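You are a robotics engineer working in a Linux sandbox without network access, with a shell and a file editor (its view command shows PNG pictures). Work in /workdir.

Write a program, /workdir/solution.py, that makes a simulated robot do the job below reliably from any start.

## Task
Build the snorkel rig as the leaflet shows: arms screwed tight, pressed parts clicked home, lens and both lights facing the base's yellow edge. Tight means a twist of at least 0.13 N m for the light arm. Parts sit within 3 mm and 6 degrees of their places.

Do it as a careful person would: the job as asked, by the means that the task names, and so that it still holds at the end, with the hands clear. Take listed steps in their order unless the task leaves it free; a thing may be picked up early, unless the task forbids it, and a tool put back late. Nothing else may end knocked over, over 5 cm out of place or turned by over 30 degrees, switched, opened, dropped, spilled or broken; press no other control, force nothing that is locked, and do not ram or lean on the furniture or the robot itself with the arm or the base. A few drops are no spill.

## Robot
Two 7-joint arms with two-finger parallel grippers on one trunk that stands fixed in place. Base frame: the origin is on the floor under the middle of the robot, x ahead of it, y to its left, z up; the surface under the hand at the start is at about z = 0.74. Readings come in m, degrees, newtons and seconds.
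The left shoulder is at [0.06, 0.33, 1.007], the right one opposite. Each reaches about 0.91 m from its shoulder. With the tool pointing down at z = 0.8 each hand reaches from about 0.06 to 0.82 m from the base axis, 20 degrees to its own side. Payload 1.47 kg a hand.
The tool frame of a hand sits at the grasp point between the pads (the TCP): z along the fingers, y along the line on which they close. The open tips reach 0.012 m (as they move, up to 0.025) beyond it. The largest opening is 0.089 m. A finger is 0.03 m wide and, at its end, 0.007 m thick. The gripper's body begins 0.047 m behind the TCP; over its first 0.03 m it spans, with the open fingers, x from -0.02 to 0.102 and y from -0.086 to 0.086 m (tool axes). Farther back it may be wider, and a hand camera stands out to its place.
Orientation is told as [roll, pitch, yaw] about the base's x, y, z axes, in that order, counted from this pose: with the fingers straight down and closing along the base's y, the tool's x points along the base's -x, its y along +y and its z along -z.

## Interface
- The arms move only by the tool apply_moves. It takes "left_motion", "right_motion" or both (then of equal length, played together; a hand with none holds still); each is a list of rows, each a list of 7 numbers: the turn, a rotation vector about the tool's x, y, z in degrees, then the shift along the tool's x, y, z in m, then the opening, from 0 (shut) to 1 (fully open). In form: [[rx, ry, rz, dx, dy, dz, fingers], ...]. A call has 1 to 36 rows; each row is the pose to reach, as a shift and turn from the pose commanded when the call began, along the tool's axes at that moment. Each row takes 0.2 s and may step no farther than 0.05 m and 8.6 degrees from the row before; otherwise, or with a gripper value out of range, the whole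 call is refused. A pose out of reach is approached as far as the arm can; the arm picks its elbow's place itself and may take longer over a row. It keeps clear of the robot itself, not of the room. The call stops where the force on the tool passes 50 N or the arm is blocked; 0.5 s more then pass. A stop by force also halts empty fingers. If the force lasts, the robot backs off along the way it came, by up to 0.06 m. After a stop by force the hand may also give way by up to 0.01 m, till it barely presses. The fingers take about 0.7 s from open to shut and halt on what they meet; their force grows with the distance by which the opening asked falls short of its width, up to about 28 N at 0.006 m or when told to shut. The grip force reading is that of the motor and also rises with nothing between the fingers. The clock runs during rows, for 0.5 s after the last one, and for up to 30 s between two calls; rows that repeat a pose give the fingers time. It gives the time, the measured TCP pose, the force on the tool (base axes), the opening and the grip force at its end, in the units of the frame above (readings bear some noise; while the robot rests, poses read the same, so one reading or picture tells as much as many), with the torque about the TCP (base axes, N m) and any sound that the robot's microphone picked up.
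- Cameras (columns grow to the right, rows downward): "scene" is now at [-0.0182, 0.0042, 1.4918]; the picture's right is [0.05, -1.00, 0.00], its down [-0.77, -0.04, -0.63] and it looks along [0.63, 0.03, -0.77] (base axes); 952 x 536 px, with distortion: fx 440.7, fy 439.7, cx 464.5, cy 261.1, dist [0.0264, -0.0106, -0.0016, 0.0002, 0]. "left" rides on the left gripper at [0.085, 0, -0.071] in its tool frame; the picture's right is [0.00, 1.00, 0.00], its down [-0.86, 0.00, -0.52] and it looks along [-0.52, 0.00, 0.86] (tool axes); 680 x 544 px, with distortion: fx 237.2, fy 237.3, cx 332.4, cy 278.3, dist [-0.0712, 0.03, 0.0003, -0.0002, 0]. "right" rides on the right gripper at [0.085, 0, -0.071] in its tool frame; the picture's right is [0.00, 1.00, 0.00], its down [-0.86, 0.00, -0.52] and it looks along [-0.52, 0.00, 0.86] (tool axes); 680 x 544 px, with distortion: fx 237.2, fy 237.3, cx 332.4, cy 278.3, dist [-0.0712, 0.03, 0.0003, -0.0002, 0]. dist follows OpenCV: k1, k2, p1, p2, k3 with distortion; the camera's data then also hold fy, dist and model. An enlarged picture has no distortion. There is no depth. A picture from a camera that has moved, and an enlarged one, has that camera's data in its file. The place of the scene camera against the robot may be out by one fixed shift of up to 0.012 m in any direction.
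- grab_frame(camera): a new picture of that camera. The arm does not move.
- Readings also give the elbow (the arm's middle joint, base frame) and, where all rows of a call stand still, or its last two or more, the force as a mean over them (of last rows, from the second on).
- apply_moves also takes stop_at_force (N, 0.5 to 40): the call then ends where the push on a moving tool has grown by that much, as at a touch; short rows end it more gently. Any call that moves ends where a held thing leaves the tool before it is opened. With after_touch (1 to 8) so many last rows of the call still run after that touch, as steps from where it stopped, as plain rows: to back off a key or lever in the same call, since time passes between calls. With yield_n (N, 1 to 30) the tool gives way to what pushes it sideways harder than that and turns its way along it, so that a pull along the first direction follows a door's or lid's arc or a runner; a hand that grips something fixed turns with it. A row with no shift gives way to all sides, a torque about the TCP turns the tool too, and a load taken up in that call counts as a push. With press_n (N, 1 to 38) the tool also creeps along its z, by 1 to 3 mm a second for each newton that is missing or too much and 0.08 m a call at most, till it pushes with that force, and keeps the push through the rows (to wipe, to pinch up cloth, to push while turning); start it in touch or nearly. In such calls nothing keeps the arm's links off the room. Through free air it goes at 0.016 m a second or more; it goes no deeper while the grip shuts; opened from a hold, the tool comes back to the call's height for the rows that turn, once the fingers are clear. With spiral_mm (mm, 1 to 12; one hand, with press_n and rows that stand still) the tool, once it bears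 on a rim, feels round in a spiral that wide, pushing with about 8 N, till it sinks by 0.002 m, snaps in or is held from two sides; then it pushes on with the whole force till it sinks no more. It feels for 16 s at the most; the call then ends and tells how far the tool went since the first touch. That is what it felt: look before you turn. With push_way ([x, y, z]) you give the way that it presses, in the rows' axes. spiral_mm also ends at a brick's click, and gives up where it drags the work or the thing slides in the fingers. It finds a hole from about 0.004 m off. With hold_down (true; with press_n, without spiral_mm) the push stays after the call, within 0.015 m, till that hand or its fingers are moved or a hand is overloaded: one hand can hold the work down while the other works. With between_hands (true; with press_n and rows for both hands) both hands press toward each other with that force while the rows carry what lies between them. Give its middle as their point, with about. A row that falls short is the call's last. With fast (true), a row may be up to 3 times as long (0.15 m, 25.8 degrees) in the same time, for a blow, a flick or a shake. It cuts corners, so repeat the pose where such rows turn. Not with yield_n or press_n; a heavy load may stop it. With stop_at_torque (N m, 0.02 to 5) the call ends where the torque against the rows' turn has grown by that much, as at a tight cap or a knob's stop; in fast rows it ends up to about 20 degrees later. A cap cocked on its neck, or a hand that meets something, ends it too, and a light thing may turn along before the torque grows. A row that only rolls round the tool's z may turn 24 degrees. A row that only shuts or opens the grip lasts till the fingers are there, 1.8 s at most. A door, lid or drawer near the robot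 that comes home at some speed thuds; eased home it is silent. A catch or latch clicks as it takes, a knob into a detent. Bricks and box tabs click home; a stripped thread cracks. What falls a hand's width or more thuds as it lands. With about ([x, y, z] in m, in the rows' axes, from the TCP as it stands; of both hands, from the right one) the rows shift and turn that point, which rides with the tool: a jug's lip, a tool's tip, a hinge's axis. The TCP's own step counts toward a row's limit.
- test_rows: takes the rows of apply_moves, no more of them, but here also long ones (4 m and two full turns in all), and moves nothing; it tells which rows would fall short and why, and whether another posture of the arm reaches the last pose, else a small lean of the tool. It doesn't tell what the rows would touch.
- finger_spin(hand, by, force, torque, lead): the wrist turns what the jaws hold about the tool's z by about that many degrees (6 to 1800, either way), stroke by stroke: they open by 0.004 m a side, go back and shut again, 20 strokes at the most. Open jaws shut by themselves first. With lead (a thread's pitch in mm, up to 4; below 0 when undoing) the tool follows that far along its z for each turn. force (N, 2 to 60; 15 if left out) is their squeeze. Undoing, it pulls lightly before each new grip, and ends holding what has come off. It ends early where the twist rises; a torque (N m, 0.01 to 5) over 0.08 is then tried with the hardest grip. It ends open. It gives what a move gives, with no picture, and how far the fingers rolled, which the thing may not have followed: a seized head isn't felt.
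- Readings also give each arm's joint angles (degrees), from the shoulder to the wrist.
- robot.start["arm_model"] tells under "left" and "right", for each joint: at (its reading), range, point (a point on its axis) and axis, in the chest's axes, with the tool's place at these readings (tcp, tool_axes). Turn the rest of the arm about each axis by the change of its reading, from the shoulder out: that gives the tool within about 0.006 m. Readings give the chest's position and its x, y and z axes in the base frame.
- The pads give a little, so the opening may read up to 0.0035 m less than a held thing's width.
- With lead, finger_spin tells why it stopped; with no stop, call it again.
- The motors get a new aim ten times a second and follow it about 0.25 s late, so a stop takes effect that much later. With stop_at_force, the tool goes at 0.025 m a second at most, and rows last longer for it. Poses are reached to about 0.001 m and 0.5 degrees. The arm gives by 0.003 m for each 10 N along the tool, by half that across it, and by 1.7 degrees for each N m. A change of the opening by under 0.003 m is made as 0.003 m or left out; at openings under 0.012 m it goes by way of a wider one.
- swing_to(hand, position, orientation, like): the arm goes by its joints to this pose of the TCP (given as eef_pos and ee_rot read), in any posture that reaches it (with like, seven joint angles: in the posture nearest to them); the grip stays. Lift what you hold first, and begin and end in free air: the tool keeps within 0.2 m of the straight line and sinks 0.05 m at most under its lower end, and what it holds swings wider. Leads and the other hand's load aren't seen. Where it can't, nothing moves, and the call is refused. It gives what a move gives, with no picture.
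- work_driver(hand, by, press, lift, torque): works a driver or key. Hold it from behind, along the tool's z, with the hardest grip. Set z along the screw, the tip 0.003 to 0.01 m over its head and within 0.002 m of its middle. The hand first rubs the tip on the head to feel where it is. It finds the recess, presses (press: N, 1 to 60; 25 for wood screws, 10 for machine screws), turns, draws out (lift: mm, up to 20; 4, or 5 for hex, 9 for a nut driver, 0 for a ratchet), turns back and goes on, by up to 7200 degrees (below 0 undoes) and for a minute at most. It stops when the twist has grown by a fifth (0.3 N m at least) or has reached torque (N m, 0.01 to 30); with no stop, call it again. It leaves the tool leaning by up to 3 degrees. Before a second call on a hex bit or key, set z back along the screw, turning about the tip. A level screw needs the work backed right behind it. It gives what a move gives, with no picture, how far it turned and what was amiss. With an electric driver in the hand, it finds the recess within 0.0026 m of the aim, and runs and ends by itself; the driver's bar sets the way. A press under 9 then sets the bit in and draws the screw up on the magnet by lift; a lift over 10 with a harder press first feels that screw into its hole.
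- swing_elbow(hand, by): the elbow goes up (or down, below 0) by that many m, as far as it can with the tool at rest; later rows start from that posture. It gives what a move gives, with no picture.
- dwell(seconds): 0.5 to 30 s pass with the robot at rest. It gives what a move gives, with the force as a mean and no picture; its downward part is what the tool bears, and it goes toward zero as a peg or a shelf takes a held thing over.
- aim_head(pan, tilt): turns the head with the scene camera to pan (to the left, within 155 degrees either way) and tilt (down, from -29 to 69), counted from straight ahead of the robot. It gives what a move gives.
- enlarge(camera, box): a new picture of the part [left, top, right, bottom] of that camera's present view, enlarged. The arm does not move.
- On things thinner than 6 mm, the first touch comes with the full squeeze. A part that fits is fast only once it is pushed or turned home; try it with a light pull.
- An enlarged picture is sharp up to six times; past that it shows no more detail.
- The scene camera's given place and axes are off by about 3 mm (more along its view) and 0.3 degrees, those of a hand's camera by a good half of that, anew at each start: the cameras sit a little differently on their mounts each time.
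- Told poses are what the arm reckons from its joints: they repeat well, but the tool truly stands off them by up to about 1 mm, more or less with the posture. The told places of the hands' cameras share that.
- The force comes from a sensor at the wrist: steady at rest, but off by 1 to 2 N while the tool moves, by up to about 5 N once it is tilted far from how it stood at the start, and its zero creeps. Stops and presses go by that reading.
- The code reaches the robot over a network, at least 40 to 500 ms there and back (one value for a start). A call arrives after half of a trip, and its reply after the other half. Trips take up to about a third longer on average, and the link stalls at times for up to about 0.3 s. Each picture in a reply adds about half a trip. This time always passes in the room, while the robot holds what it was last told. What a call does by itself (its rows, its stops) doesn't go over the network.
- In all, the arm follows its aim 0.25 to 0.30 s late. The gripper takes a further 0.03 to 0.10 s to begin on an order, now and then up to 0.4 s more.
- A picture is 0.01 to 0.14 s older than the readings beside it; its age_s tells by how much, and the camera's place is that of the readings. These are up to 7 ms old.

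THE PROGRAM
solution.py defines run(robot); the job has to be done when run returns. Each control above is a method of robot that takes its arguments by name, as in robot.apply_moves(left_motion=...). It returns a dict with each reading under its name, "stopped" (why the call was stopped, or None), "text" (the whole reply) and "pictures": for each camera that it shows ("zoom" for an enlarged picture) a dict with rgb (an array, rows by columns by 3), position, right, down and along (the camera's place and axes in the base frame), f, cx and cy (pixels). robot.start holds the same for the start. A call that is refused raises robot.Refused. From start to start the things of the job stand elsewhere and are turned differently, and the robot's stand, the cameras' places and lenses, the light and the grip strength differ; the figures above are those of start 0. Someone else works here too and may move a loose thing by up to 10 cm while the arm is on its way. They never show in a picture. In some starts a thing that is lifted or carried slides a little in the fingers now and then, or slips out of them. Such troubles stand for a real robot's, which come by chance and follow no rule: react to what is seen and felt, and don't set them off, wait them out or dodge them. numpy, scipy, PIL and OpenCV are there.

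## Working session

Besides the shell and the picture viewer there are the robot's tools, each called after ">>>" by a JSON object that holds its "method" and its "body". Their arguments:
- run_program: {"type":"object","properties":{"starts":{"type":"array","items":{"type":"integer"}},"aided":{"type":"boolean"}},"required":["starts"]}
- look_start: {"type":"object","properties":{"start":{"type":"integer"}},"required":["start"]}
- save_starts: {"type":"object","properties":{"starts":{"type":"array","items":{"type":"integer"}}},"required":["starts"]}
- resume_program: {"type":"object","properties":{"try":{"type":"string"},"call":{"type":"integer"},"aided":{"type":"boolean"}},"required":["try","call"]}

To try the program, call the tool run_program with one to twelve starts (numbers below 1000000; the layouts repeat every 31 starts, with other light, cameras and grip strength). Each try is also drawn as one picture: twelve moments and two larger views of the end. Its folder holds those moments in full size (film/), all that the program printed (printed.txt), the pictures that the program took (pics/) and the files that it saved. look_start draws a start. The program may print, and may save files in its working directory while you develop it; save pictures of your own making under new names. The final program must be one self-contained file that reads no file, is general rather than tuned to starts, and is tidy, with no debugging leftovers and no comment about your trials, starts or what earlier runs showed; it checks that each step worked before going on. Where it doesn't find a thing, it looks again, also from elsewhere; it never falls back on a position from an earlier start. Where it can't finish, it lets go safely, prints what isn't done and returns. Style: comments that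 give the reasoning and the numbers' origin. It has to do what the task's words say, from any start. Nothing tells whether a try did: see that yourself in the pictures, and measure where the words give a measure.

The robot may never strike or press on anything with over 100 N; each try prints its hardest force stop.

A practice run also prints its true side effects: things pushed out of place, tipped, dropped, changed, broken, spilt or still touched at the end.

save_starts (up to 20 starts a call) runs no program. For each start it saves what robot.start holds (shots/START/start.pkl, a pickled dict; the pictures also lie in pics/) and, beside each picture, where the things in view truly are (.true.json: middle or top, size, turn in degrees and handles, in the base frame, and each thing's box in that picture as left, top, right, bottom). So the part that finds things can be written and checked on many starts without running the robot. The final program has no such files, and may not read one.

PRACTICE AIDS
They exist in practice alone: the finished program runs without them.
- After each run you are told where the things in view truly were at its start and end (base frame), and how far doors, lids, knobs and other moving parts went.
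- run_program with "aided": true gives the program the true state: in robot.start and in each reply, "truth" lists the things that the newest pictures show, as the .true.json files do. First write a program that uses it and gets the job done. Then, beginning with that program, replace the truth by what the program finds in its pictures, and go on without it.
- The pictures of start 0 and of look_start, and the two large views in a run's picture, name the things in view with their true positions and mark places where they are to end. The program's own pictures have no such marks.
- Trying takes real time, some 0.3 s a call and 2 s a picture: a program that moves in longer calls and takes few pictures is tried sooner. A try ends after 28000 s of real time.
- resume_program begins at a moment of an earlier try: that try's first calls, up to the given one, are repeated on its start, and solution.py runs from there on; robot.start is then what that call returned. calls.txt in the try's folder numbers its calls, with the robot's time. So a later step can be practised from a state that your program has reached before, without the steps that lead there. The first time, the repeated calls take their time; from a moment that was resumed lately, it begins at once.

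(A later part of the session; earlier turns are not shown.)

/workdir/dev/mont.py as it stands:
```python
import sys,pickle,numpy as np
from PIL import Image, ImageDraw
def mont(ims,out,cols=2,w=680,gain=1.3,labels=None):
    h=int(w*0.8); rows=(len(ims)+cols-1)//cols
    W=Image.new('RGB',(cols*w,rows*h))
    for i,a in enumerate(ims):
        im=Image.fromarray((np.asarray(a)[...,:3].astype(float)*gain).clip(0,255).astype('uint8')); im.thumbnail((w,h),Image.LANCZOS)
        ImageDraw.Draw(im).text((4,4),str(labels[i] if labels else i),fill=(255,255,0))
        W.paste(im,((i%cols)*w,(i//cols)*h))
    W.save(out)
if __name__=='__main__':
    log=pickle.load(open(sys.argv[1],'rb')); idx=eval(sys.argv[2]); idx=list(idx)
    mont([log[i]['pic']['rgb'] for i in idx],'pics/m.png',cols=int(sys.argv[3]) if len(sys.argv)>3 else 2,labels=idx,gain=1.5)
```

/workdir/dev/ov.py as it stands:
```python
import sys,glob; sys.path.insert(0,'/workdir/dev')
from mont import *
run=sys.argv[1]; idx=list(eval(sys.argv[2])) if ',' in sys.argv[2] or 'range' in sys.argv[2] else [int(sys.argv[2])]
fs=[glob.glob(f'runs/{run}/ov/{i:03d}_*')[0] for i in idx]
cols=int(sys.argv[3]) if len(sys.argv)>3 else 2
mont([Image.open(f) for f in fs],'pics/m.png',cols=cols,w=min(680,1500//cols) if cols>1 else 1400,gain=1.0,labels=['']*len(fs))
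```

```bash
cd /workdir && W=200 dev/lg 020_start33 | awk '$1+0>=80 && $1+0<=305' | cut -c1-200 | grep -v "^[0-9c]* go "; python3 dev/ov.py 020_start33 6,7,9,10,13,16 3
```

```text
81c27 inspect housing l d[0.2 0.1 -0.2]r[-0.1 0.3 0.3] 0.78 n2 err[-0.7 -0.7 0.3]y-0t0/0 #4
95c32 apply l [587.5 28 835.4] F[0.2, 0.6, -0.4] Tz0.01 w0.0 the held thing left the tool
95c32 NOGO l [588 27 837]y-87l[10 0] 8s q[10 44 32 82 -31 70 142] at [588 28 835]y-87l[10 0] the housing slipped out of the hand
95c32 TROUBLE the housing slipped out of the hand
95c32 ===== housing [0 0 11] cpu49
104c34 swing l [-29 -29 -6 122 -3 86 6] [-142 52 136 119 -34 101 40] 5s 
104c39 SEEK far 4s housing:0.69 [563.7 29.6 750 ]y-88.0l0.0 err[-3.8 -1.6 1 ]t26/0 #5
104c39 STUDY housing
115c42 inspect housing r [577.4 30.2 752.6]y-87.1l25.1 d[5.5 0 -2.1]r[1.4 -25 0.8] 0.89 n1 err[1.6 -1.7 -1.1]t26/25 #6
122c45 inspect housing r [578.2 30.4 753.8]y-87.4l25.9 d[0.5 0.3 0.9]r[0 -0.8 -0.3] 0.87 n2 err[2.2 -1.4 -0.2]t26/26 #7
122c45 route housing 0.9s r28(1.4)d8w38 r10(1.5)d8w38
131c49 inspect housing r [578.2 30.7 754.4]y-87.3l25.7 d[0 0.1 0.7]r[0.6 0.3 0.1] 0.87 n3 err[2.2 -1.3 0.5]t26/26 #8
137c52 inspect housing r d[0.1 -0.2 -0.4]r[-0.4 0.4 -0.1] 0.89 n3 err[2.3 -1.4 0.2]t26/25 #9
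147c61 hold housing w38.9 d[0.1 0 0.1]r[-0.4 0.1 0.6] [0.82 0.82] err[-2 -0.8 -0.1]y0t6/0 #10
147c61 rig d[-0.3 0.9 -0.2]r[0 0.1 0.6] met0.89/7 err[-0.4 -0.8 0.8]y1t0/0 #11
147c61 mouth base d[0 0 0.1]r[0 0 0] met0.93 #12
153c63 apply r d[0.8 0 3.6] F[-0.3, 0.5, 0.3] Tz0.0 w38.9 FORCE 
154c64 apply r d[0.8 0 3.6] F[0.0, 0.6, 0.1] Tz0.0 w38.9 
156c65 apply r d[0.8 0 3.6] F[-0.5, 0.7, 0.3] Tz0.0 w38.9 FORCE 
174c66 apply r {'press_n': 5, 'spiral_mm': 3} d[-0.9 -5.4 1.8] F[-6.7, 1.9, 4.8] Tz-0.03 w38.9 {'the right tool went since the first touch': [-0.0017, -0.0056, -0.0015]}
175c67 apply r d[-1 -5.4 1.8] F[-8.3, 0.9, 10.9] Tz-0.06 w38.9 
176c68 apply r d[-1.1 -5.7 1.7] F[-4.6, 2.0, 7.2] Tz0.0 w38.9 
177c69 apply r d[-1.1 -5.5 1.7] F[-6.6, 0.3, 10.5] Tz-0.02 w38.9 
178c70 apply r d[-1.2 -5.6 1.6] F[-6.4, 0.1, 13.2] Tz-0.02 w38.9 
179c71 apply r d[-1.4 -5.8 1.5] F[-7.3, -0.8, 16.5] Tz-0.01 w38.9 
181c72 apply r d[-0.9 -5.4 0.3] F[-2.4, 1.0, 17.6] Tz0.17 w38.9 
182c73 apply r d[-0.5 -5.2 0 ] F[-4.3, -1.3, 24.7] Tz0.19 w38.9 
183c74 apply r d[-1.2 -5.6 0.4] F[0.9, 3.3, 13.5] Tz0.12 w38.9 
184c75 apply r d[-1.4 -5.7 0.5] F[1.9, 3.4, 6.6] Tz0.14 w38.9 
185c76 apply r d[-1.7 -6.5 1.2] F[2.0, 4.0, 3.7] Tz0.14 w38.9 
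186c77 apply r d[-1.9 -6.5 1.4] F[2.0, 3.7, 2.1] Tz0.15 w38.9 
186c77 STUCK
191c84 hold housing w38.9 d[0.2 0 -0.4]r[-0.1 0 -0.1] [0.84 0.84] err[-0.8 -1.9 0.3]y-0t5/0 #13
191c84 rig d[0.3 -1.3 -1 ]r[0 0.1 -1.4] met0.90/7 err[0.9 -1.5 -0.1]y0t0/0 #14
191c84 mouth base d[0 0 -0.1]r[0 -0.1 0 ] met0.96 #15
197c86 apply r d[0.2 1 5 ] F[-0.6, 0.4, -0.2] Tz0.0 w38.9 FORCE 
198c87 apply r d[-0.9 1 4.8] F[-0.5, 0.8, 0.0] Tz0.0 w38.9 
200c88 apply r d[-0.6 1 4.8] F[-0.2, 0.4, -0.5] Tz0.0 w38.9 FORCE 
214c89 apply r {'press_n': 5, 'spiral_mm': 3} d[-3.8 -5.2 3.2] F[-0.4, 0.4, 0.7] Tz0.02 w38.9 it sank and bears again, or is held from two sides
215c90 apply r d[-3.6 -4.9 2 ] F[-2.8, -2.3, 5.9] Tz-0.09 w38.9 
216c91 apply r d[-3.6 -4.9 1.8] F[-2.4, -0.9, 5.3] Tz-0.09 w38.9 
218c92 apply r d[-3.7 -5 1.9] F[-1.4, -0.7, 7.8] Tz-0.07 w38.9 
219c93 apply r d[-3.6 -4.9 1.8] F[-3.1, -1.7, 11.5] Tz-0.07 w38.9 
220c94 apply r d[-3.3 -4.8 1.6] F[-4.6, -2.6, 15.8] Tz-0.11 w38.9 
221c95 apply r d[-3.2 -4.8 1.5] F[-4.9, -3.1, 20.8] Tz-0.1 w38.4 
222c96 apply r d[-3.1 -4.6 1.6] F[-4.7, -3.4, 24.7] Tz-0.12 w38.4 
223c97 apply r d[-3.8 -5.1 2.1] F[0.4, 0.9, 14.9] Tz-0.08 w38.4 
224c98 apply r d[-4.2 -5.3 2.2] F[1.6, 1.9, 7.4] Tz-0.04 w38.4 
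226c99 apply r d[-4.4 -5.8 3.1] F[1.7, 2.3, 3.8] Tz-0.1 w38.4 
227c100 apply r d[-4.5 -5.7 3.2] F[2.0, 2.0, 2.7] Tz-0.09 w38.4 
227c100 STUCK
230c106 hold housing w38.4 d[0 0 0]r[-0.2 0.3 0.1] [0.85 0.85] err[-1.6 -1.4 -0.1]y0t5/0 #16
230c106 rig d[0 -0.8 -0.4]r[0 0.1 2.1] met0.88/7 err[0.4 -1.2 -0.6]y0t0/0 #17
230c106 mouth base d[0 0 0]r[0 0 0] met0.95 #18
236c108 apply r d[0.3 1.2 5.6] F[-0.1, 0.6, 0.0] Tz0.01 w38.4 FORCE 
237c109 apply r d[0.3 1.2 5.6] F[0.0, 0.7, 0.0] Tz0.01 w38.4 
239c110 apply r d[0.8 1.5 5.7] F[-0.1, 0.4, 0.1] Tz-0.01 w38.4 FORCE 
248c111 apply r {'press_n': 5, 'spiral_mm': 3} d[-2.7 0 4 ] F[-0.3, 1.1, 0.9] Tz0.01 w38.4 it sank and bears again, or is held from two sides
250c112 apply r d[-2.2 0.2 4.1] F[0.0, 0.5, 0.7] Tz0.01 w38.4 FORCE 
250c112 STUCK
252c113 TROUBLE the housing doesn't go in
252c113 ===== housing [0 0 11] cpu67
255c115 apply r [592.3 16.2 925.3] F[-0.3, 0.7, -0.4] Tz-0.01 w0.0 the held thing left the tool
255c115 NOGO r [436 -307 824]y-179l[1 -10] 3s q[-118 -38 136 83 38 68 -76] at [592 16 925]y-93l[10 0] the housing slipped out of the hand
255c115 TROUBLE the housing slipped out of the hand
255c115 ===== housing [0 0 11] cpu68
259c121 SEEK far 10s housing:0.00 #19
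259c121 strays [(63, [254.0, 646.0, 746.0]), (42, [751.0, -7.0, 747.0])]
259c121 HUNT housing
278c125 LOW verify housing loose d[0.5 0.9 2 ]r[0.2 -1.4 0.1] [0.62 0.65 1 ] err[0.9 -2 0.3]y0t0/1 #20
278c125 route housing 1.3s l1(1.5)d6w38 l0(1.5)d6w38
284c129 inspect housing l [607.4 45.5 752.3]y-86.2l0.2 d[-0.1 0.2 0 ]r[1.2 0.2 -0.5] 0.71 n2 err[0.8 -1.9 0.3]y-0t0/0 #21
288c132 inspect housing l d[0.1 0 0.2]r[-0.1 0.1 0.1] 0.73 n3 err[0.9 -1.9 0.5]y-0t0/0 #22
293c135 apply l d[-0.8 -0.9 1.5] F[-0.3, 0.1, 0.4] Tz0.01 w38.1 FORCE 
294c136 apply l d[-0.6 -1 1.4] F[-0.9, 0.8, 3.6] Tz0.01 w38.1 
296c137 apply l d[-0.5 -1.1 1.3] F[-1.1, 2.0, 7.9] Tz-0.01 w38.1 
297c138 apply l d[-0.4 -1.1 1.3] F[-2.2, 2.1, 12.1] Tz0.0 w38.1 
298c139 apply l d[-0.3 -1.1 1.2] F[-4.7, 4.4, 19.0] Tz-0.02 w38.1 
299c140 apply l d[-0.7 -0.5 0.4] F[-5.5, 5.2, 22.4] Tz-0.05 w38.1 {'heard': 'snap'}
300c141 apply l d[-0.7 -0.4 0.4] F[0.7, -0.8, 11.5] Tz-0.01 w38.1 
303c144 verify housing seated d[-1 -0.7 -0.2]r[0.4 0.3 -0.4] [0.65 0.67 1 ] err[-1.6 -1.6 -0.8]y-0t0/0 #23
303c144 ===== cartridge [33.2 0 14.8] cpu82
```

View /workdir/pics/m.png

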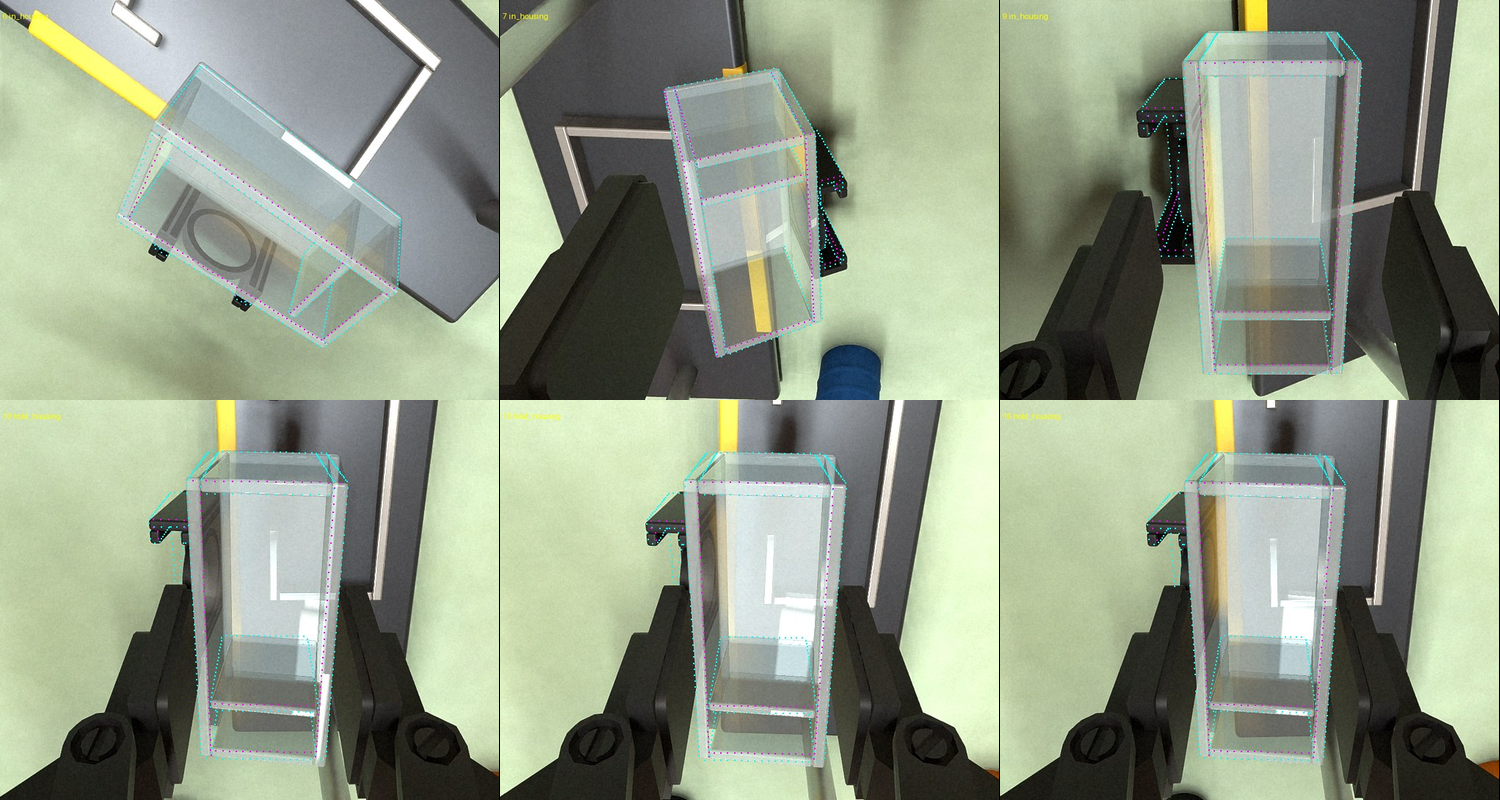

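```bash
cd /workdir; ls; ls runs | tail -20; wc -l src/*; cat dev/mk
```

```text
dev
pics
runs
shots
solution.py
src
start0
017_start2
017_start3
017_start5
017_start8
017_start9
018_start10
018_start11
018_start12
018_start3
018_start5
019_start10
019_start2
019_start3
019_start9
020_start33
020_start35
020_start36
020_start37
020_start39
020_start45
    10 src/00_head.py
   238 src/10_shapes.py
   340 src/15_parts.py
   185 src/20_fit.py
   191 src/25_find.py
   278 src/28_bench.py
    86 src/29_camera.py
   237 src/30_hand.py
   210 src/40_plan.py
   578 src/50_work.py
  2353 total
#!/bin/bash
cd /workdir && python3 dev/mkexp.py 99 "$@" dev/trace.py && python3 dev/names.py
```

```bash
cd /workdir; cat src/50_work.py
```

```text
# ----------------------------------------------------------------------------------------------
# The work
# ----------------------------------------------------------------------------------------------

CATCH = 3 * MM  # a catch holds a part up by under 2 mm, a rim that it has missed by over 5 mm
ATTEMPTS = 12  # at one seat; a slip or a moved part costs one each


class Builder:
    def __init__(self, robot):
        self.robot, self.bench = robot, Bench()
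        self.hands = [Hand(robot, name) for name in ("left", "right")]
        self.head = self.last_overview = None
        self.barred = []  # (hand, tool pose) pairs that have failed for the present seat
        self.subject = None  # the thing that was last chosen for that seat

    # ---- Moving about

    def travel(self, hand, goal, purpose, opening=None):
        """Takes a hand through free air to a pose, once the other is home; tells whether it got there.

        If it doesn't, or couldn't go on to the pose that is the purpose of it, that one is barred.
        """
        cloud = self.bench.cloud()
        cramped = opening and opening > hand.opening + MM and clearance(hand, hand.aim, opening, cloud) < 3 * MM
        self.park(None if cramped else hand)
        if opening:
            hand.set_opening(opening)
        poses = find_way(hand, goal, cloud)
        if poses and hand.reaches([*poses, purpose]) and hand.follow(poses):
            return True
        self.barred.append((hand, purpose))
        return False

    def park(self, but=None):
        for hand in self.hands:
            if hand is not but and distance(hand.aim, hand.home) > 0.02:
                poses = find_way(hand, hand.home, self.bench.cloud())
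                arrived = poses and hand.follow(poses)
                if not arrived and hand.aim[2, 3] < hand.home[2, 3]:
                    hand.grope((hand.home[2, 3] - hand.aim[2, 3]) * UP, 0.005)
                if not arrived or np.abs(hand.joints - HOME_JOINTS).max() > 45:
                    hand.swing_home()

    def hover(self, points, earlier=(), hands=None):
        """Brings an empty hand's camera to where it looks down on these points; gives that hand, or None.

        It likes to be 55 degrees away from the earlier views, which may take a slanting one.
        """
        middle, cloud = points.mean(0), self.bench.cloud()
        tall = [body for body in self.bench.bodies() if body[0].gap(carry(inverse(body[1]), [middle])) > 0.01]
        options = []
        for hand, roll, height, nearer, ahead in itertools.product(
                hands or self.hands, range(-120, 121, 30), (0.1, 0.16, 0.24), (0, 0.06, 0.12), (-0.04, 0.04)[:1 + bool(earlier)]):
            axes = tool_axes(hand.bearing(middle) + 180 + roll)
            inward = unit((hand.shoulder - middle) * (1, 1, 0))
            T = pose(middle + height * UP + ahead * axes[:, 0] + nearer * inward, axes)
            if np.isfinite(hand.effort(T)):
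                frame = hand.camera.frame(T)
                unseen = 1 - frame.shows(points[::max(1, len(points) // 40)], tall).mean()
                alike = max([np.cos(np.radians(55)), *(unit(frame.eye - middle) @ unit(each.view.eye - middle) for each in earlier)])
                options.append((hand.effort(T) + 8 * (height + nearer) + 4 * unseen + 6 * alike, hand, T))
        roomy = (option for option in sorted(options, key=first) if clearance(*option[1:], WIDEST, cloud) > 0.02)
        for _, hand, T in itertools.islice(roomy, 0, 20, 4):
            if self.travel(hand, T, T, WIDEST):
                return hand
        return None

    # ---- Looking

    def overview(self, fine):
        """The table from the head, with both hands out of the way: in one picture, or finer in four."""
        self.park()
        self.head.whole.blockers = [hand.upper_arm() for hand in self.hands]
        zone = level_grid((0.2, 1.11), (-0.75, 0.76), 0.1).reshape(-1, 3)
        if self.bench.rim is not None:
            zone = np.vstack([np.c_[self.bench.rim, np.full(4, z)] for z in (TABLE_Z, TABLE_Z + 0.05)])
        view = self.head.panorama(zone) if fine else self.head.look(zone)
        self.last_overview = Finder(view, self.head.table_rgb, np.array([0.6, 0, TABLE_Z]))
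        return self.last_overview

    def survey(self):
        """Checks with the head that each thing is still at its place, and seeks those that aren't."""
        bench = self.bench
        sought = bench.review(self.overview(fine=False)) + bench.missing()
        if sought:
            finder, before = self.overview(fine=True), bench.base.pose
            if bench.base in sought:
                bench.seek(finder, [bench.base], FROM_AFAR)
                # With parts on it the base's two ends look alike, but a shove doesn't turn it right round.
                if angle_between(bench.base.pose, before) > 90:
                    bench.base.lay(bench.base.pose @ upright(0, 0, 0, 180))
            bench.seek(finder, [thing for thing in sought if thing is not bench.base], FROM_AFAR)
        self.note_strays()

    def note_strays(self):
        """While a part is missing, any odd patch in the last overview may be it, and is kept clear of."""
        bench = self.bench
        bench.strays = self.last_overview.strays(bench.bodies(), bench.rim) if bench.missing() else []

    def examine(self, hand, thing, radius=0.025):
        """Takes a loose thing's exact pose from the hand camera, about radius from where it was; gives its score."""
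        view = hand.camera.look(carry(thing.pose, thing.kind.rough.hull), radius)
        return self.bench.pin_down(hand.camera.finder(view, thing.middle), thing, radius)

    def give_up_on(self, thing, believed):
        self.bench.mistaken.append((thing.kind, carry(believed, thing.kind.shape.middle)))
        thing.lose(believed)

    def inspect(self, hand, thing, radius=0.025):
        believed = thing.pose
        if self.examine(hand, thing, radius) < FOUND:
            self.give_up_on(thing, believed)
            raise Trouble(f"the {thing.kind.name} isn't where it was")

    def study(self, thing):
        """Looks at a loose thing till views from two sides agree, since one alone can suit a wrong pose;
        tells whether it is there."""
        believed, score = thing.pose, FOUND * bool(thing.views)
        for _ in range(3):
            if len(thing.views) < 2 and (hand := self.hover(carry(thing.pose, thing.kind.rough.hull), thing.views)):
                score = self.examine(hand, thing)
        if score < FOUND:
            self.give_up_on(thing, believed)
        self.note_strays()
        return score >= FOUND

    def hunt(self, thing, seat=None):
        """Seeks with the hands' cameras what the head can't make out: at its seat, at odd patches, where it
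        was lost, where its colour shows, round the rig that may hide it, and then all over the table."""
        bench, kind, finder, last = self.bench, thing.kind, self.last_overview, thing.last
        if seat and last is not None and np.hypot(*(last - seat.pose(bench))[:2, 3]) < 0.08:
            hand = self.hover(carry(seat.pose(bench), kind.rough.hull))
            if hand and self.verify(hand, thing, seat, felt=False):
                return self.note_strays()
        places = [points.mean(0) for points in bench.strays[:2] if len(points) > 20]
        places += [] if last is None else [carry(last, kind.shape.middle)]
        places += finder.seeds(kind, finder.rivals(kind, bench.bodies()), bench.rim)[:2]
        places += [] if thing is bench.base else list(carry(bench.base.pose, [(0, 0.1, 0), (0, -0.1, 0)]))
        grid = level_grid((0.34, 0.8), (-0.6, 0.61), 0.2).reshape(-1, 3)
        places += sorted(grid[bench.inland(grid) > 0.04], key=lambda place: np.linalg.norm(place - (places or grid)[0]))
        for place in places:
            patch = level_grid(*[(-0.1, 0.11)] * 2, 0.05, 0).reshape(-1, 3) + (*place[:2], TABLE_Z + 0.03)
            if hand := self.hover(patch):
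                close = hand.camera.finder(hand.camera.look(patch, 0.05), patch.mean(0))
                bench.seek(close, [thing], FROM_NEAR)
                if thing.loose is not None:
                    thing.views = [close]
                    if self.study(thing):
                        return
                    thing.last = last
        raise Trouble(f"the {kind.name} is nowhere to be seen")

    def measure_hold(self, hand, views=()):
        """Takes from the hand camera how the part sits in the jaws; tells whether it has slid much."""
        kind, tool, before, others = hand.held.kind, hand.aim, hand.hold, self.bench.bodies()
        views = [hand.camera.look(carry(tool @ before, kind.rough.hull), 0.015), *views]
        if kind.soft:
            fingers = [(finger_shape(round(hand.width / MM)), tool)]
            views = [view.narrowed(hand.opening / hand.width).place(view.pose, fingers) for view in views]
        finder = hand.camera.finder(views[0], carry(tool @ before, kind.shape.middle))
        pads, down = np.array([0, 0, tip_reach(hand.width) - 0.005]), unit(-tool[2, :3] * (1, 0, 1))
        # The pads fix the part along their closing line and against two of its turns, even when it slips.
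        axes = tool[:3, :3] @ np.c_[np.cross(Y, down), Y, down]
        gripped = stiffness((0.4, 0.4, 0.7), (0.15, 0.3, 0.1), axes)
        sliding = stiffness((0.4, 0.15, 0.7), (0.3, 0.3, 2), axes)
        swivelling = stiffness((0.7, 4, 1.5), (2, 0.4, 2), axes)

        def fitted(spread, swivel=0, slide=0):
            """One view hardly tells a part that is turned and farther off from one that isn't. So the score
            has to pay for each mm and degree of slip, and least for a plain slide under the part's weight."""
            T = tool @ nudged(before, np.r_[0, np.radians(swivel), 0, slide * MM * down], pads)
            T, _ = fit(views, [(kind.shape, T)], spread, 3 * MM, others)
            slip = offset_from(inverse(tool) @ T, before, pads)
            degrees, (aside, sunk) = np.degrees(abs(slip[1])), np.abs(slip[3:] @ np.c_[np.cross(Y, down), down]) / MM
            score = finder.score(kind, T, others)[0]
            return score - min(0.2, 0.015 * degrees + 0.025 * aside + 0.007 * sunk), score, inverse(tool) @ T, slip

        best = fitted(gripped)
        if best[0] < 0.85:
            best = max(best, *(fitted(sliding, 0, slide) for slide in (0, 3, 6, 10, 15, 22)), key=first)
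        if best[0] < 0.75:
            starts = itertools.product((0, -10, 10, -22, 22, -40, 40), (0, 5, 10))
            best = max(best, *(fitted(swivelling, *start) for start in starts), key=first)
        _, score, hold, slip = best
        if score < 0.3:
            raise Trouble(f"the {kind.name} can't be made out in the hand")
        hand.hold, slid = hold, np.linalg.norm(slip[3:]) > 3 * MM or np.linalg.norm(slip[:3]) > np.radians(3)
        if slid:
            hand.firmness = max(hand.firmness - slip[5], MM)
        return slid

    def locate_rig(self, views, others):
        """Takes the base's pose from all that is mounted on it, since a press may have shifted it."""
        bench = self.bench
        flat = upright(*bench.base.pose[:2, 3], TABLE_Z, yaw_of(bench.base.pose))
        rig = [(bench.base.kind.shape, flat), *bench.riders(bench.base, flat)]
        others = [*others, *(thing.body for thing in bench.placed(bench.base) if thing.seat is None)]
        spread, best = stiffness((0.1, 0.1, 1.5), (3, 3, 0.5)), (flat, 0.0)
        # Its 3 mm walls can hold a fit that is one edge out, above all along the base, where few edges tell.
        near = np.array([0 * X, X, -X, 2 * X, -2 * X, Y, -Y]) * 3 * MM
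        for good, shifts in ((1, near), (0.55, level_grid(*[(-9 * MM, 10 * MM)] * 2, 6 * MM, 0).reshape(-1, 3))):
            if best[1] < good:
                found = best_fit(views, rig, shifts @ flat[:3, :3].T, spread, 4 * MM, others)
                best = max(best, found, key=lambda result: result[1])
        if best[1] < 0.3:
            raise Trouble("the base isn't where it was")
        bench.base.lay(best[0])

    def set_up(self):
        """Clears the head's view, learns where everything is, and sets the three cameras right."""
        bench, base = self.bench, self.bench.base
        for hand in self.hands:
            if self.head is None:
                hand.camera.calibrate()
                hand.move(shifted(hand.aim, UP * max(0.0, 1.05 - hand.aim[2, 3])))
                hand.swing_home()
        self.robot.aim_head(pan=0, tilt=52)
        self.head = Camera(self.robot, "scene", self.robot.grab_frame(camera="scene")["pictures"]["scene"])
        finder = self.overview(fine=True)
        bench.find_table(finder)
        bench.seek(finder, [thing for thing in bench.things if thing.kind.name != "leaflet"], FROM_AFAR)
        self.note_strays()

        # The head's camera may be out by 12 mm and 0.3 degrees, or 24 mm on the table. A hand's look at the
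        # base sets it right, and all that it saw.
        if base.pose is None:
            self.hunt(base)
        if not (hand := self.hover(carry(base.pose, base.kind.rough.hull))):
            raise Trouble("no hand gets over the base")
        self.inspect(hand, base, 0.035)
        self.park()
        view = self.head.look(carry(base.pose, base.kind.rough.hull), 0.03)
        shifts = level_grid(*[(-24 * MM, 25 * MM)] * 2, 6 * MM, 0).reshape(-1, 3)
        T, met = best_fit([view], [base.body], shifts, stiffness(0.2, 8), 5 * MM, bench.bodies(base))
        if met < 0.4:
            raise Trouble("the base has been moved")
        told, true = view.pose, self.head.whole.place(base.pose @ inverse(T) @ view.pose).pose
        for thing in bench.placed(base):
            pixel = view.place(told).project(thing.middle)
            thing.lay(shifted(thing.pose, view.place(true).on_level(pixel, thing.middle[2])[0] - thing.middle))

    # ---- Taking and leaving

    def choose(self, seat):
        """The nearest part that has a route to this seat, with that route; failing that, what is in its way."""
        bench = self.bench
        loose = sorted((thing for thing in bench.all(seat.kind.name) if thing.loose is not None),
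                       key=lambda thing: distance(thing.pose, seat.pose(bench)))
        near = [other for other in bench.placed(bench.base, *bench.all(*FURNITURE)) for thing in loose[:1]
                if other.seat is None and 0 < np.linalg.norm(other.middle - thing.middle) < 0.12]
        # Neighbours are moved only once the part itself has been studied, in case it was misjudged.
        others = near if loose and len(loose[0].views) > 1 else []
        for thing, goal in [*zip(loose, itertools.repeat(seat)), *zip(others, itertools.repeat(None))]:
            route = Route(bench, self.hands, thing, goal, barred=self.barred)
            if route.found:
                self.subject = thing
                return thing, route
        self.subject = loose[0] if loose else None
        self.barred = []
< truncated lines 261-273 >
....grasp
        if not self.travel(hand, backed(planned, STANDOFF), planned, route.width + JAW_ROOM):
            return False
        self.inspect(hand, thing)
        grasp = thing.pose @ route.grasp
        if distance(grasp, planned) > 0.008 or angle_between(grasp, planned) > 6:
            return False
        hand.move(backed(grasp, 0.04))
        hand.unloaded = hand.force
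        try:
            if hand.grope(0.0375 * grasp[:3, 2], 0.004):
                self.barred.append((hand, grasp))
                raise Trouble(f"the hand met something over the {kind.name}")
            self.inspect(hand, thing, 0.008)
            if distance(thing.pose @ route.grasp, grasp) > 0.005 or angle_between(thing.pose @ route.grasp, grasp) > 8:
                raise Trouble(f"the {kind.name} has moved")
            grasp = thing.pose @ route.grasp
            hand.play([*hand.steps([grasp]), grasp])
            if hand.load()[2] > 3:
                hand.bear(0)
            hand.set_opening(0)
            if abs(hand.opening - route.width) > min(0.005, route.width / 2):
                hand.set_opening(route.width + JAW_ROOM)
                thing.views = []
                raise Trouble(f"the jaws missed the {kind.name}")
        except Trouble:
            hand.move(backed(hand.aim, STANDOFF), metres=0.02)
            raise
        hand.held, hand.hold = thing, inverse(hand.aim) @ thing.pose
        hand.width, hand.firmness = route.width, route.firm
        thing.lay(None)
        return True

    def lift(self, hand, least):
        """Draws the held part straight up, by least or till it is clear of all else.

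        No part weighs 2 N, so with 4 N something hangs on it: then it goes back and is let go.
        """
        thing, start, cloud = hand.held, hand.aim, self.bench.cloud()
        for height in np.arange(least, least + 0.125, 0.01):
            if thing.kind.rough.gap(carry(inverse(shifted(start, height * UP) @ hand.hold), cloud)).min() > 3 * MM:
                break
        for _ in range(5):
            touched = hand.feel((start[2, 3] + height - hand.aim[2, 3]) * UP, 0.005, 4.5)
            if not touched and hand.load()[2] > -4:
                return
            if hand.load()[2] < -4:
                break
        hand.grope((start[2, 3] - hand.aim[2, 3]) * UP, 0.002)
        thing.lay(hand.aim @ hand.hold)
        self.barred.append((hand, start))
        self.let_go(hand)
        raise Trouble(f"the {thing.kind.name} is caught")

    def let_go(self, hand, room=RELEASE):
        hand.held = None
        hand.set_opening(hand.width + room)
        hand.move(backed(hand.aim, 0.05), metres=0.015)

    def put_down(self, hand, place):
        """Stands the held thing on the table, unless it has slid so much that this has to be planned anew."""
        thing, tool = hand.held, place @ inverse(hand.hold)
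        if not self.travel(hand, shifted(tool, 0.025 * UP), tool):
            return
        with contextlib.suppress(Trouble):  # what can't be made out is lowered by feel alone
            if self.measure_hold(hand):
                return
        hand.move(shifted(place @ inverse(hand.hold), 0.02 * UP), metres=0.015)
        if not hand.grope(-0.016 * UP, 0.004):
            hand.grope(-0.006 * UP, 0.001)
        thing.lay(place)
        self.let_go(hand, JAW_ROOM)
        self.inspect(hand, thing, 0.015)

    def clear_hands(self):
        """Puts down whatever is held: in a stable way if that can be done, else as it hangs."""
        for hand, attempt in itertools.product(self.hands, range(8)):
            if thing := hand.held:
                route, spots = Route(self.bench, self.hands, thing, None, hand, self.barred), self.bench.free_spots()
                if route.found:
                    self.put_down(hand, route.end)
                elif spots:
                    place = spots[attempt % len(spots)]
                    self.put_down(hand, thing.kind.lying((hand.aim @ hand.hold)[:3, :3], *place))
        if any(hand.held for hand in self.hands):
            raise Trouble("there is nowhere to put a part down")

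    # ---- Mounting

    def lookout(self, hand, seat, tool):
        """The pose near a seat from which the camera sees most of its mouth past the held part."""
        bench, load = self.bench, (hand.held.kind.rough, hand.hold)
        receiver, cloud = seat.receiver.thing if seat.receiver else bench.base, bench.cloud()
        over = shifted(tool, (seat.travel + 0.02) * UP)
        room = min(0.01, clearance(hand, over, hand.opening, cloud, load)) - MM

        def merit(T):
            if not np.isfinite(hand.effort(T)) or clearance(hand, T, hand.opening, cloud, load) < room:
                return -np.inf
            others = [(hand.held.kind.shape, T @ hand.hold), *bench.bodies(receiver)]
            points, _, weight, _ = hand.camera.frame(T).edges_of(*receiver.body, others, seat.zone(bench))
            nearest = np.linalg.norm(points[:, None] - seat.zone(bench)[0], axis=2).argmin(1)
            return np.bincount(nearest, weight, len(seat.mouths)).min()
        ahead = unit(tool[:3, 0] * (1, 1, 0))
        return max([over, *(shifted(over, turn(UP, a) @ ahead * 0.035) for a in range(90, 271, 45))], key=merit)

    def sight(self, hand, seat):
        """Measures the part in the hand and its seat with the same camera; tells whether the part has slid."""
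        bench, kind = self.bench, hand.held.kind
        mouths, span = seat.zone(bench)
        wide = hand.camera.look(carry(bench.base.pose, bench.base.kind.rough.hull), 0.01)
        close = [hand.camera.look(np.vstack([mouth - span * UP / 2, mouth]), 0.8 * span) for mouth in mouths]
        slid = self.measure_hold(hand, close)
        load = (kind.shape, hand.aim @ hand.hold)
        self.locate_rig([wide, *close], [load])
        receiver = seat.receiver.thing if seat.receiver else bench.base
        nominal = bench.base.pose @ seat.receiver.place if seat.receiver else bench.base.pose
        T, met = fit(close, [receiver.body], stiffness((0.15, 0.15, 0.5), (1, 1, 0.3)), 2 * MM,
                     [load, *bench.bodies(receiver)], nominal, seat.zone(bench))
        if met > 0.35 and seat.receiver:
            receiver.seat = inverse(bench.base.pose) @ T
        elif met > 0.35:
            receiver.lay(T)
        return slid

    def insert(self, hand, seat, level):
        """Lowers the part till the hand is at this level; tells whether it got as far as the catch or thread.

        A light touch stops it first. Then it pushes harder, as a chamfer or a snug fit may ask, and if that
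        doesn't help it feels round once, lightly, since 7 N sideways would drag the base.
        """
        enough, may_spiral = seat.travel - 2.5 * MM if seat.fixing == "screw" else CATCH, True
        for force in (4, *[9] * 7):
            before = hand.pose[2, 3] - level
            hand.feel(-(before + 2.5 * MM) * UP, force=force)
            if hand.pose[2, 3] - level < enough:
                return True
            if before - (hand.pose[2, 3] - level) > MM:
                hand.bear(0)
            elif may_spiral:
                may_spiral = False
                why = hand.play([hand.aim] * 3, press_n=5, spiral_mm=3, push_way=(-UP @ hand.aim[:3, :3]).tolist())
                if re.search("slid|drag", str(why)):
                    break
            else:
                break
        return False

    def press(self, hand):
        """Presses harder step by step till the catch clicks, as push fits take 6 to 30 N; tells whether it holds."""
        for push in (7, 13, 19, 25, 30, 34):
            if not hand.clicked:
                hand.bear(push)
        hand.bear(0)
        if hand.clicked:
            return True
        # No click was heard, so a pull has to tell; 4 N is too little to raise the base.
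        hand.bear(-4)
        hand.bear(-4)
        holds = hand.load()[2] < -3
        hand.bear(0)
        return holds

    def screw(self, hand, seat, level):
        """Runs an arm down its thread; tells whether it came tight, and at the bottom."""
        axis = seat.pose(self.bench)[:3, 3]
        # The wrist turns about the tool's own axis, so that is where the arm has to be.
        if np.hypot(*hand.hold[:2, 3]) > 1.5 * MM or lean_of(hand.hold @ pose(rotation=HANGING)) > 2:
            hand.set_opening(hand.width + RELEASE)
            hand.move(pose((*axis[:2], hand.aim[2, 3]), tool_axes(yaw_and_lean(hand.aim)[0])))
        fresh, tight, turned = hand.pose[2, 3] - level > CATCH, False, 0
        for _ in range(3):
            if not tight:
                tight, rolled = hand.spin(1440)
                turned += rolled
        # The thread takes three turns. Tight within the first, it has started askew.
        if fresh and tight and turned < 360:
            hand.spin(-540)
            return False
        return tight

    def drive(self, hand, seat, level):
        """Takes the held part down into its seat, makes it fast and lets go; False if it sticks, still held."""
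        thing, base, start, hand.clicked = hand.held, self.bench.base, hand.aim, False
        if not self.insert(hand, seat, level):
            return False
        # The part has found the seat, so that is where the rig is, whether it was misjudged or has been dragged.
        base.lay(shifted(base.pose, (hand.pose - start)[:3, 3] * (1, 1, 0)))
        if seat.fixing == "press" and not self.press(hand):
            return False
        felt = seat.fixing != "screw" or self.screw(hand, seat, level)
        thing.lose(shifted(seat.pose(self.bench), np.clip(hand.pose[2, 3] - level, 0, seat.travel) * UP))
        self.let_go(hand)
        self.verify(hand, thing, seat, felt)
        if seat.thing is None:
            raise Trouble(f"the {thing.kind.name} isn't home")
        return True

    def mount(self, hand, seat, end):
        """Puts the held part in its seat, unless it has slid so much that this has to be planned anew."""
        bench = self.bench
        spin = inverse(seat.pose(bench)) @ end
        for _ in range(3):
            tool = seat.pose(bench) @ spin @ inverse(hand.hold)
            if not self.travel(hand, self.lookout(hand, seat, tool), tool) or self.sight(hand, seat):
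                return
            tool = seat.pose(bench) @ spin @ inverse(hand.hold)
            hand.move(*(shifted(tool, (seat.travel + over) * UP) for over in (0.015, 0.003)), metres=0.015)
            hand.unloaded = hand.force
            if self.drive(hand, seat, tool[2, 3]):
                return
            self.lift(hand, tool[2, 3] + seat.travel + 0.015 - hand.aim[2, 3])
        self.barred.append((hand, tool))
        raise Trouble(f"the {seat.kind.name} doesn't go in")

    def verify(self, hand, thing, seat, felt):
        """Looks whether a part is in its seat, on its way in, or not there; tells whether it was seen.

        Unless it is plainly home it is also looked at from another side. If it was felt to go home,
        a poor sight of it will do; what has to be made fast counts only then.
        """
        bench, kind, finders = self.bench, thing.kind, []
        home, others = seat.pose(bench), bench.bodies(thing)
        hull = carry(home, kind.rough.hull)
        points = np.vstack([hull, hull + min(seat.travel, 0.03) * UP])

        def fitted(rise):
            T, _ = fit([finder.view for finder in finders], [(kind.shape, shifted(home, rise * UP))],
                       stiffness((1, 1, 3), (0.4, 0.4, 3)), 4 * MM, others)
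            return np.mean([finder.score(kind, T, others)[0] for finder in finders]) - 0.1 * (rise > 0), T

        while hand:
            finders.insert(0, hand.camera.finder(hand.camera.look(points, 0.012), hull.mean(0)))
            score, T = fitted(0)
            if score < 0.75:
                score, T = max(map(fitted, np.arange(0, seat.travel + 0.005, 0.005)), key=first)
            plain = score > FOUND and (T - home)[2, 3] < 4 * MM
            hand = None if plain or len(finders) > 1 else self.hover(points, finders)
        if score < (0.25 if felt else FOUND):
            return False
        rise = (T - home)[2, 3] if felt else seat.rise(bench, T)
        if felt if seat.fixing else rise < 4 * MM:
            thing.seat, seat.thing = inverse(bench.base.pose) @ home, thing
        else:
            thing.lay(T, finders)
        return True

    def fill(self, seat):
        """Brings a part to this seat, by way of the table where it has to; each turn of the loop plans anew."""
        bench, goal = self.bench, seat
        self.clear_hands()
        self.survey()
        # After a failed attempt, how the part lies is not taken on trust.
        if self.subject and self.subject.loose is not None:
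            self.subject.views = []
            self.study(self.subject)
        for thing in bench.missing():
            if thing.kind is seat.kind and seat.thing is None:
                self.hunt(thing, seat)
        for _ in range(30):
            if seat.thing:
                return
            if hand := next((hand for hand in self.hands if hand.held), None):
                route = Route(bench, self.hands, hand.held, goal, hand, self.barred)
                if not route.found:
                    break
                if route.final:
                    self.mount(hand, seat, route.end)
                else:
                    self.put_down(hand, route.end)
                continue
            thing, route = self.choose(seat)
            hand, goal = route.hand, route.seat
            if self.take(thing, route):
                # A part that is already part of the way in is driven on from there.
                rise = seat.rise(bench, hand.aim @ hand.hold) if goal else np.inf
                if rise > seat.mouths[0, 2] - 2 * MM or not self.drive(hand, seat, hand.aim[2, 3] - rise):
                    self.lift(hand, LIFT)
        if seat.thing is None:
            raise Trouble(f"no way takes the {seat.kind.name} home")

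    def persist(self, step, *arguments):
        """Takes a step up again after each trouble; gives the last one if it never got through."""
        self.barred, self.bench.mistaken, self.subject, trouble = [], [], None, None
        for _ in range(ATTEMPTS):
            try:
                return step(*arguments)
            except Exception as error:  # a refused call or a fit that breaks down is met like any Trouble
                trouble = error
        return trouble

    def build(self):
        seats = leaflet_seats()
        trouble = self.persist(self.set_up)
        for seat in seats:
            trouble = trouble or self.persist(self.fill, seat)
        self.persist(self.clear_hands)
        self.persist(self.park)
        if trouble:
            print(f"Stopped: {trouble}. Not mounted:", ", ".join(seat.kind.name for seat in seats if not seat.thing))
        else:
            print("The snorkel rig is built.")


def run(robot):
    Builder(robot).build()
```

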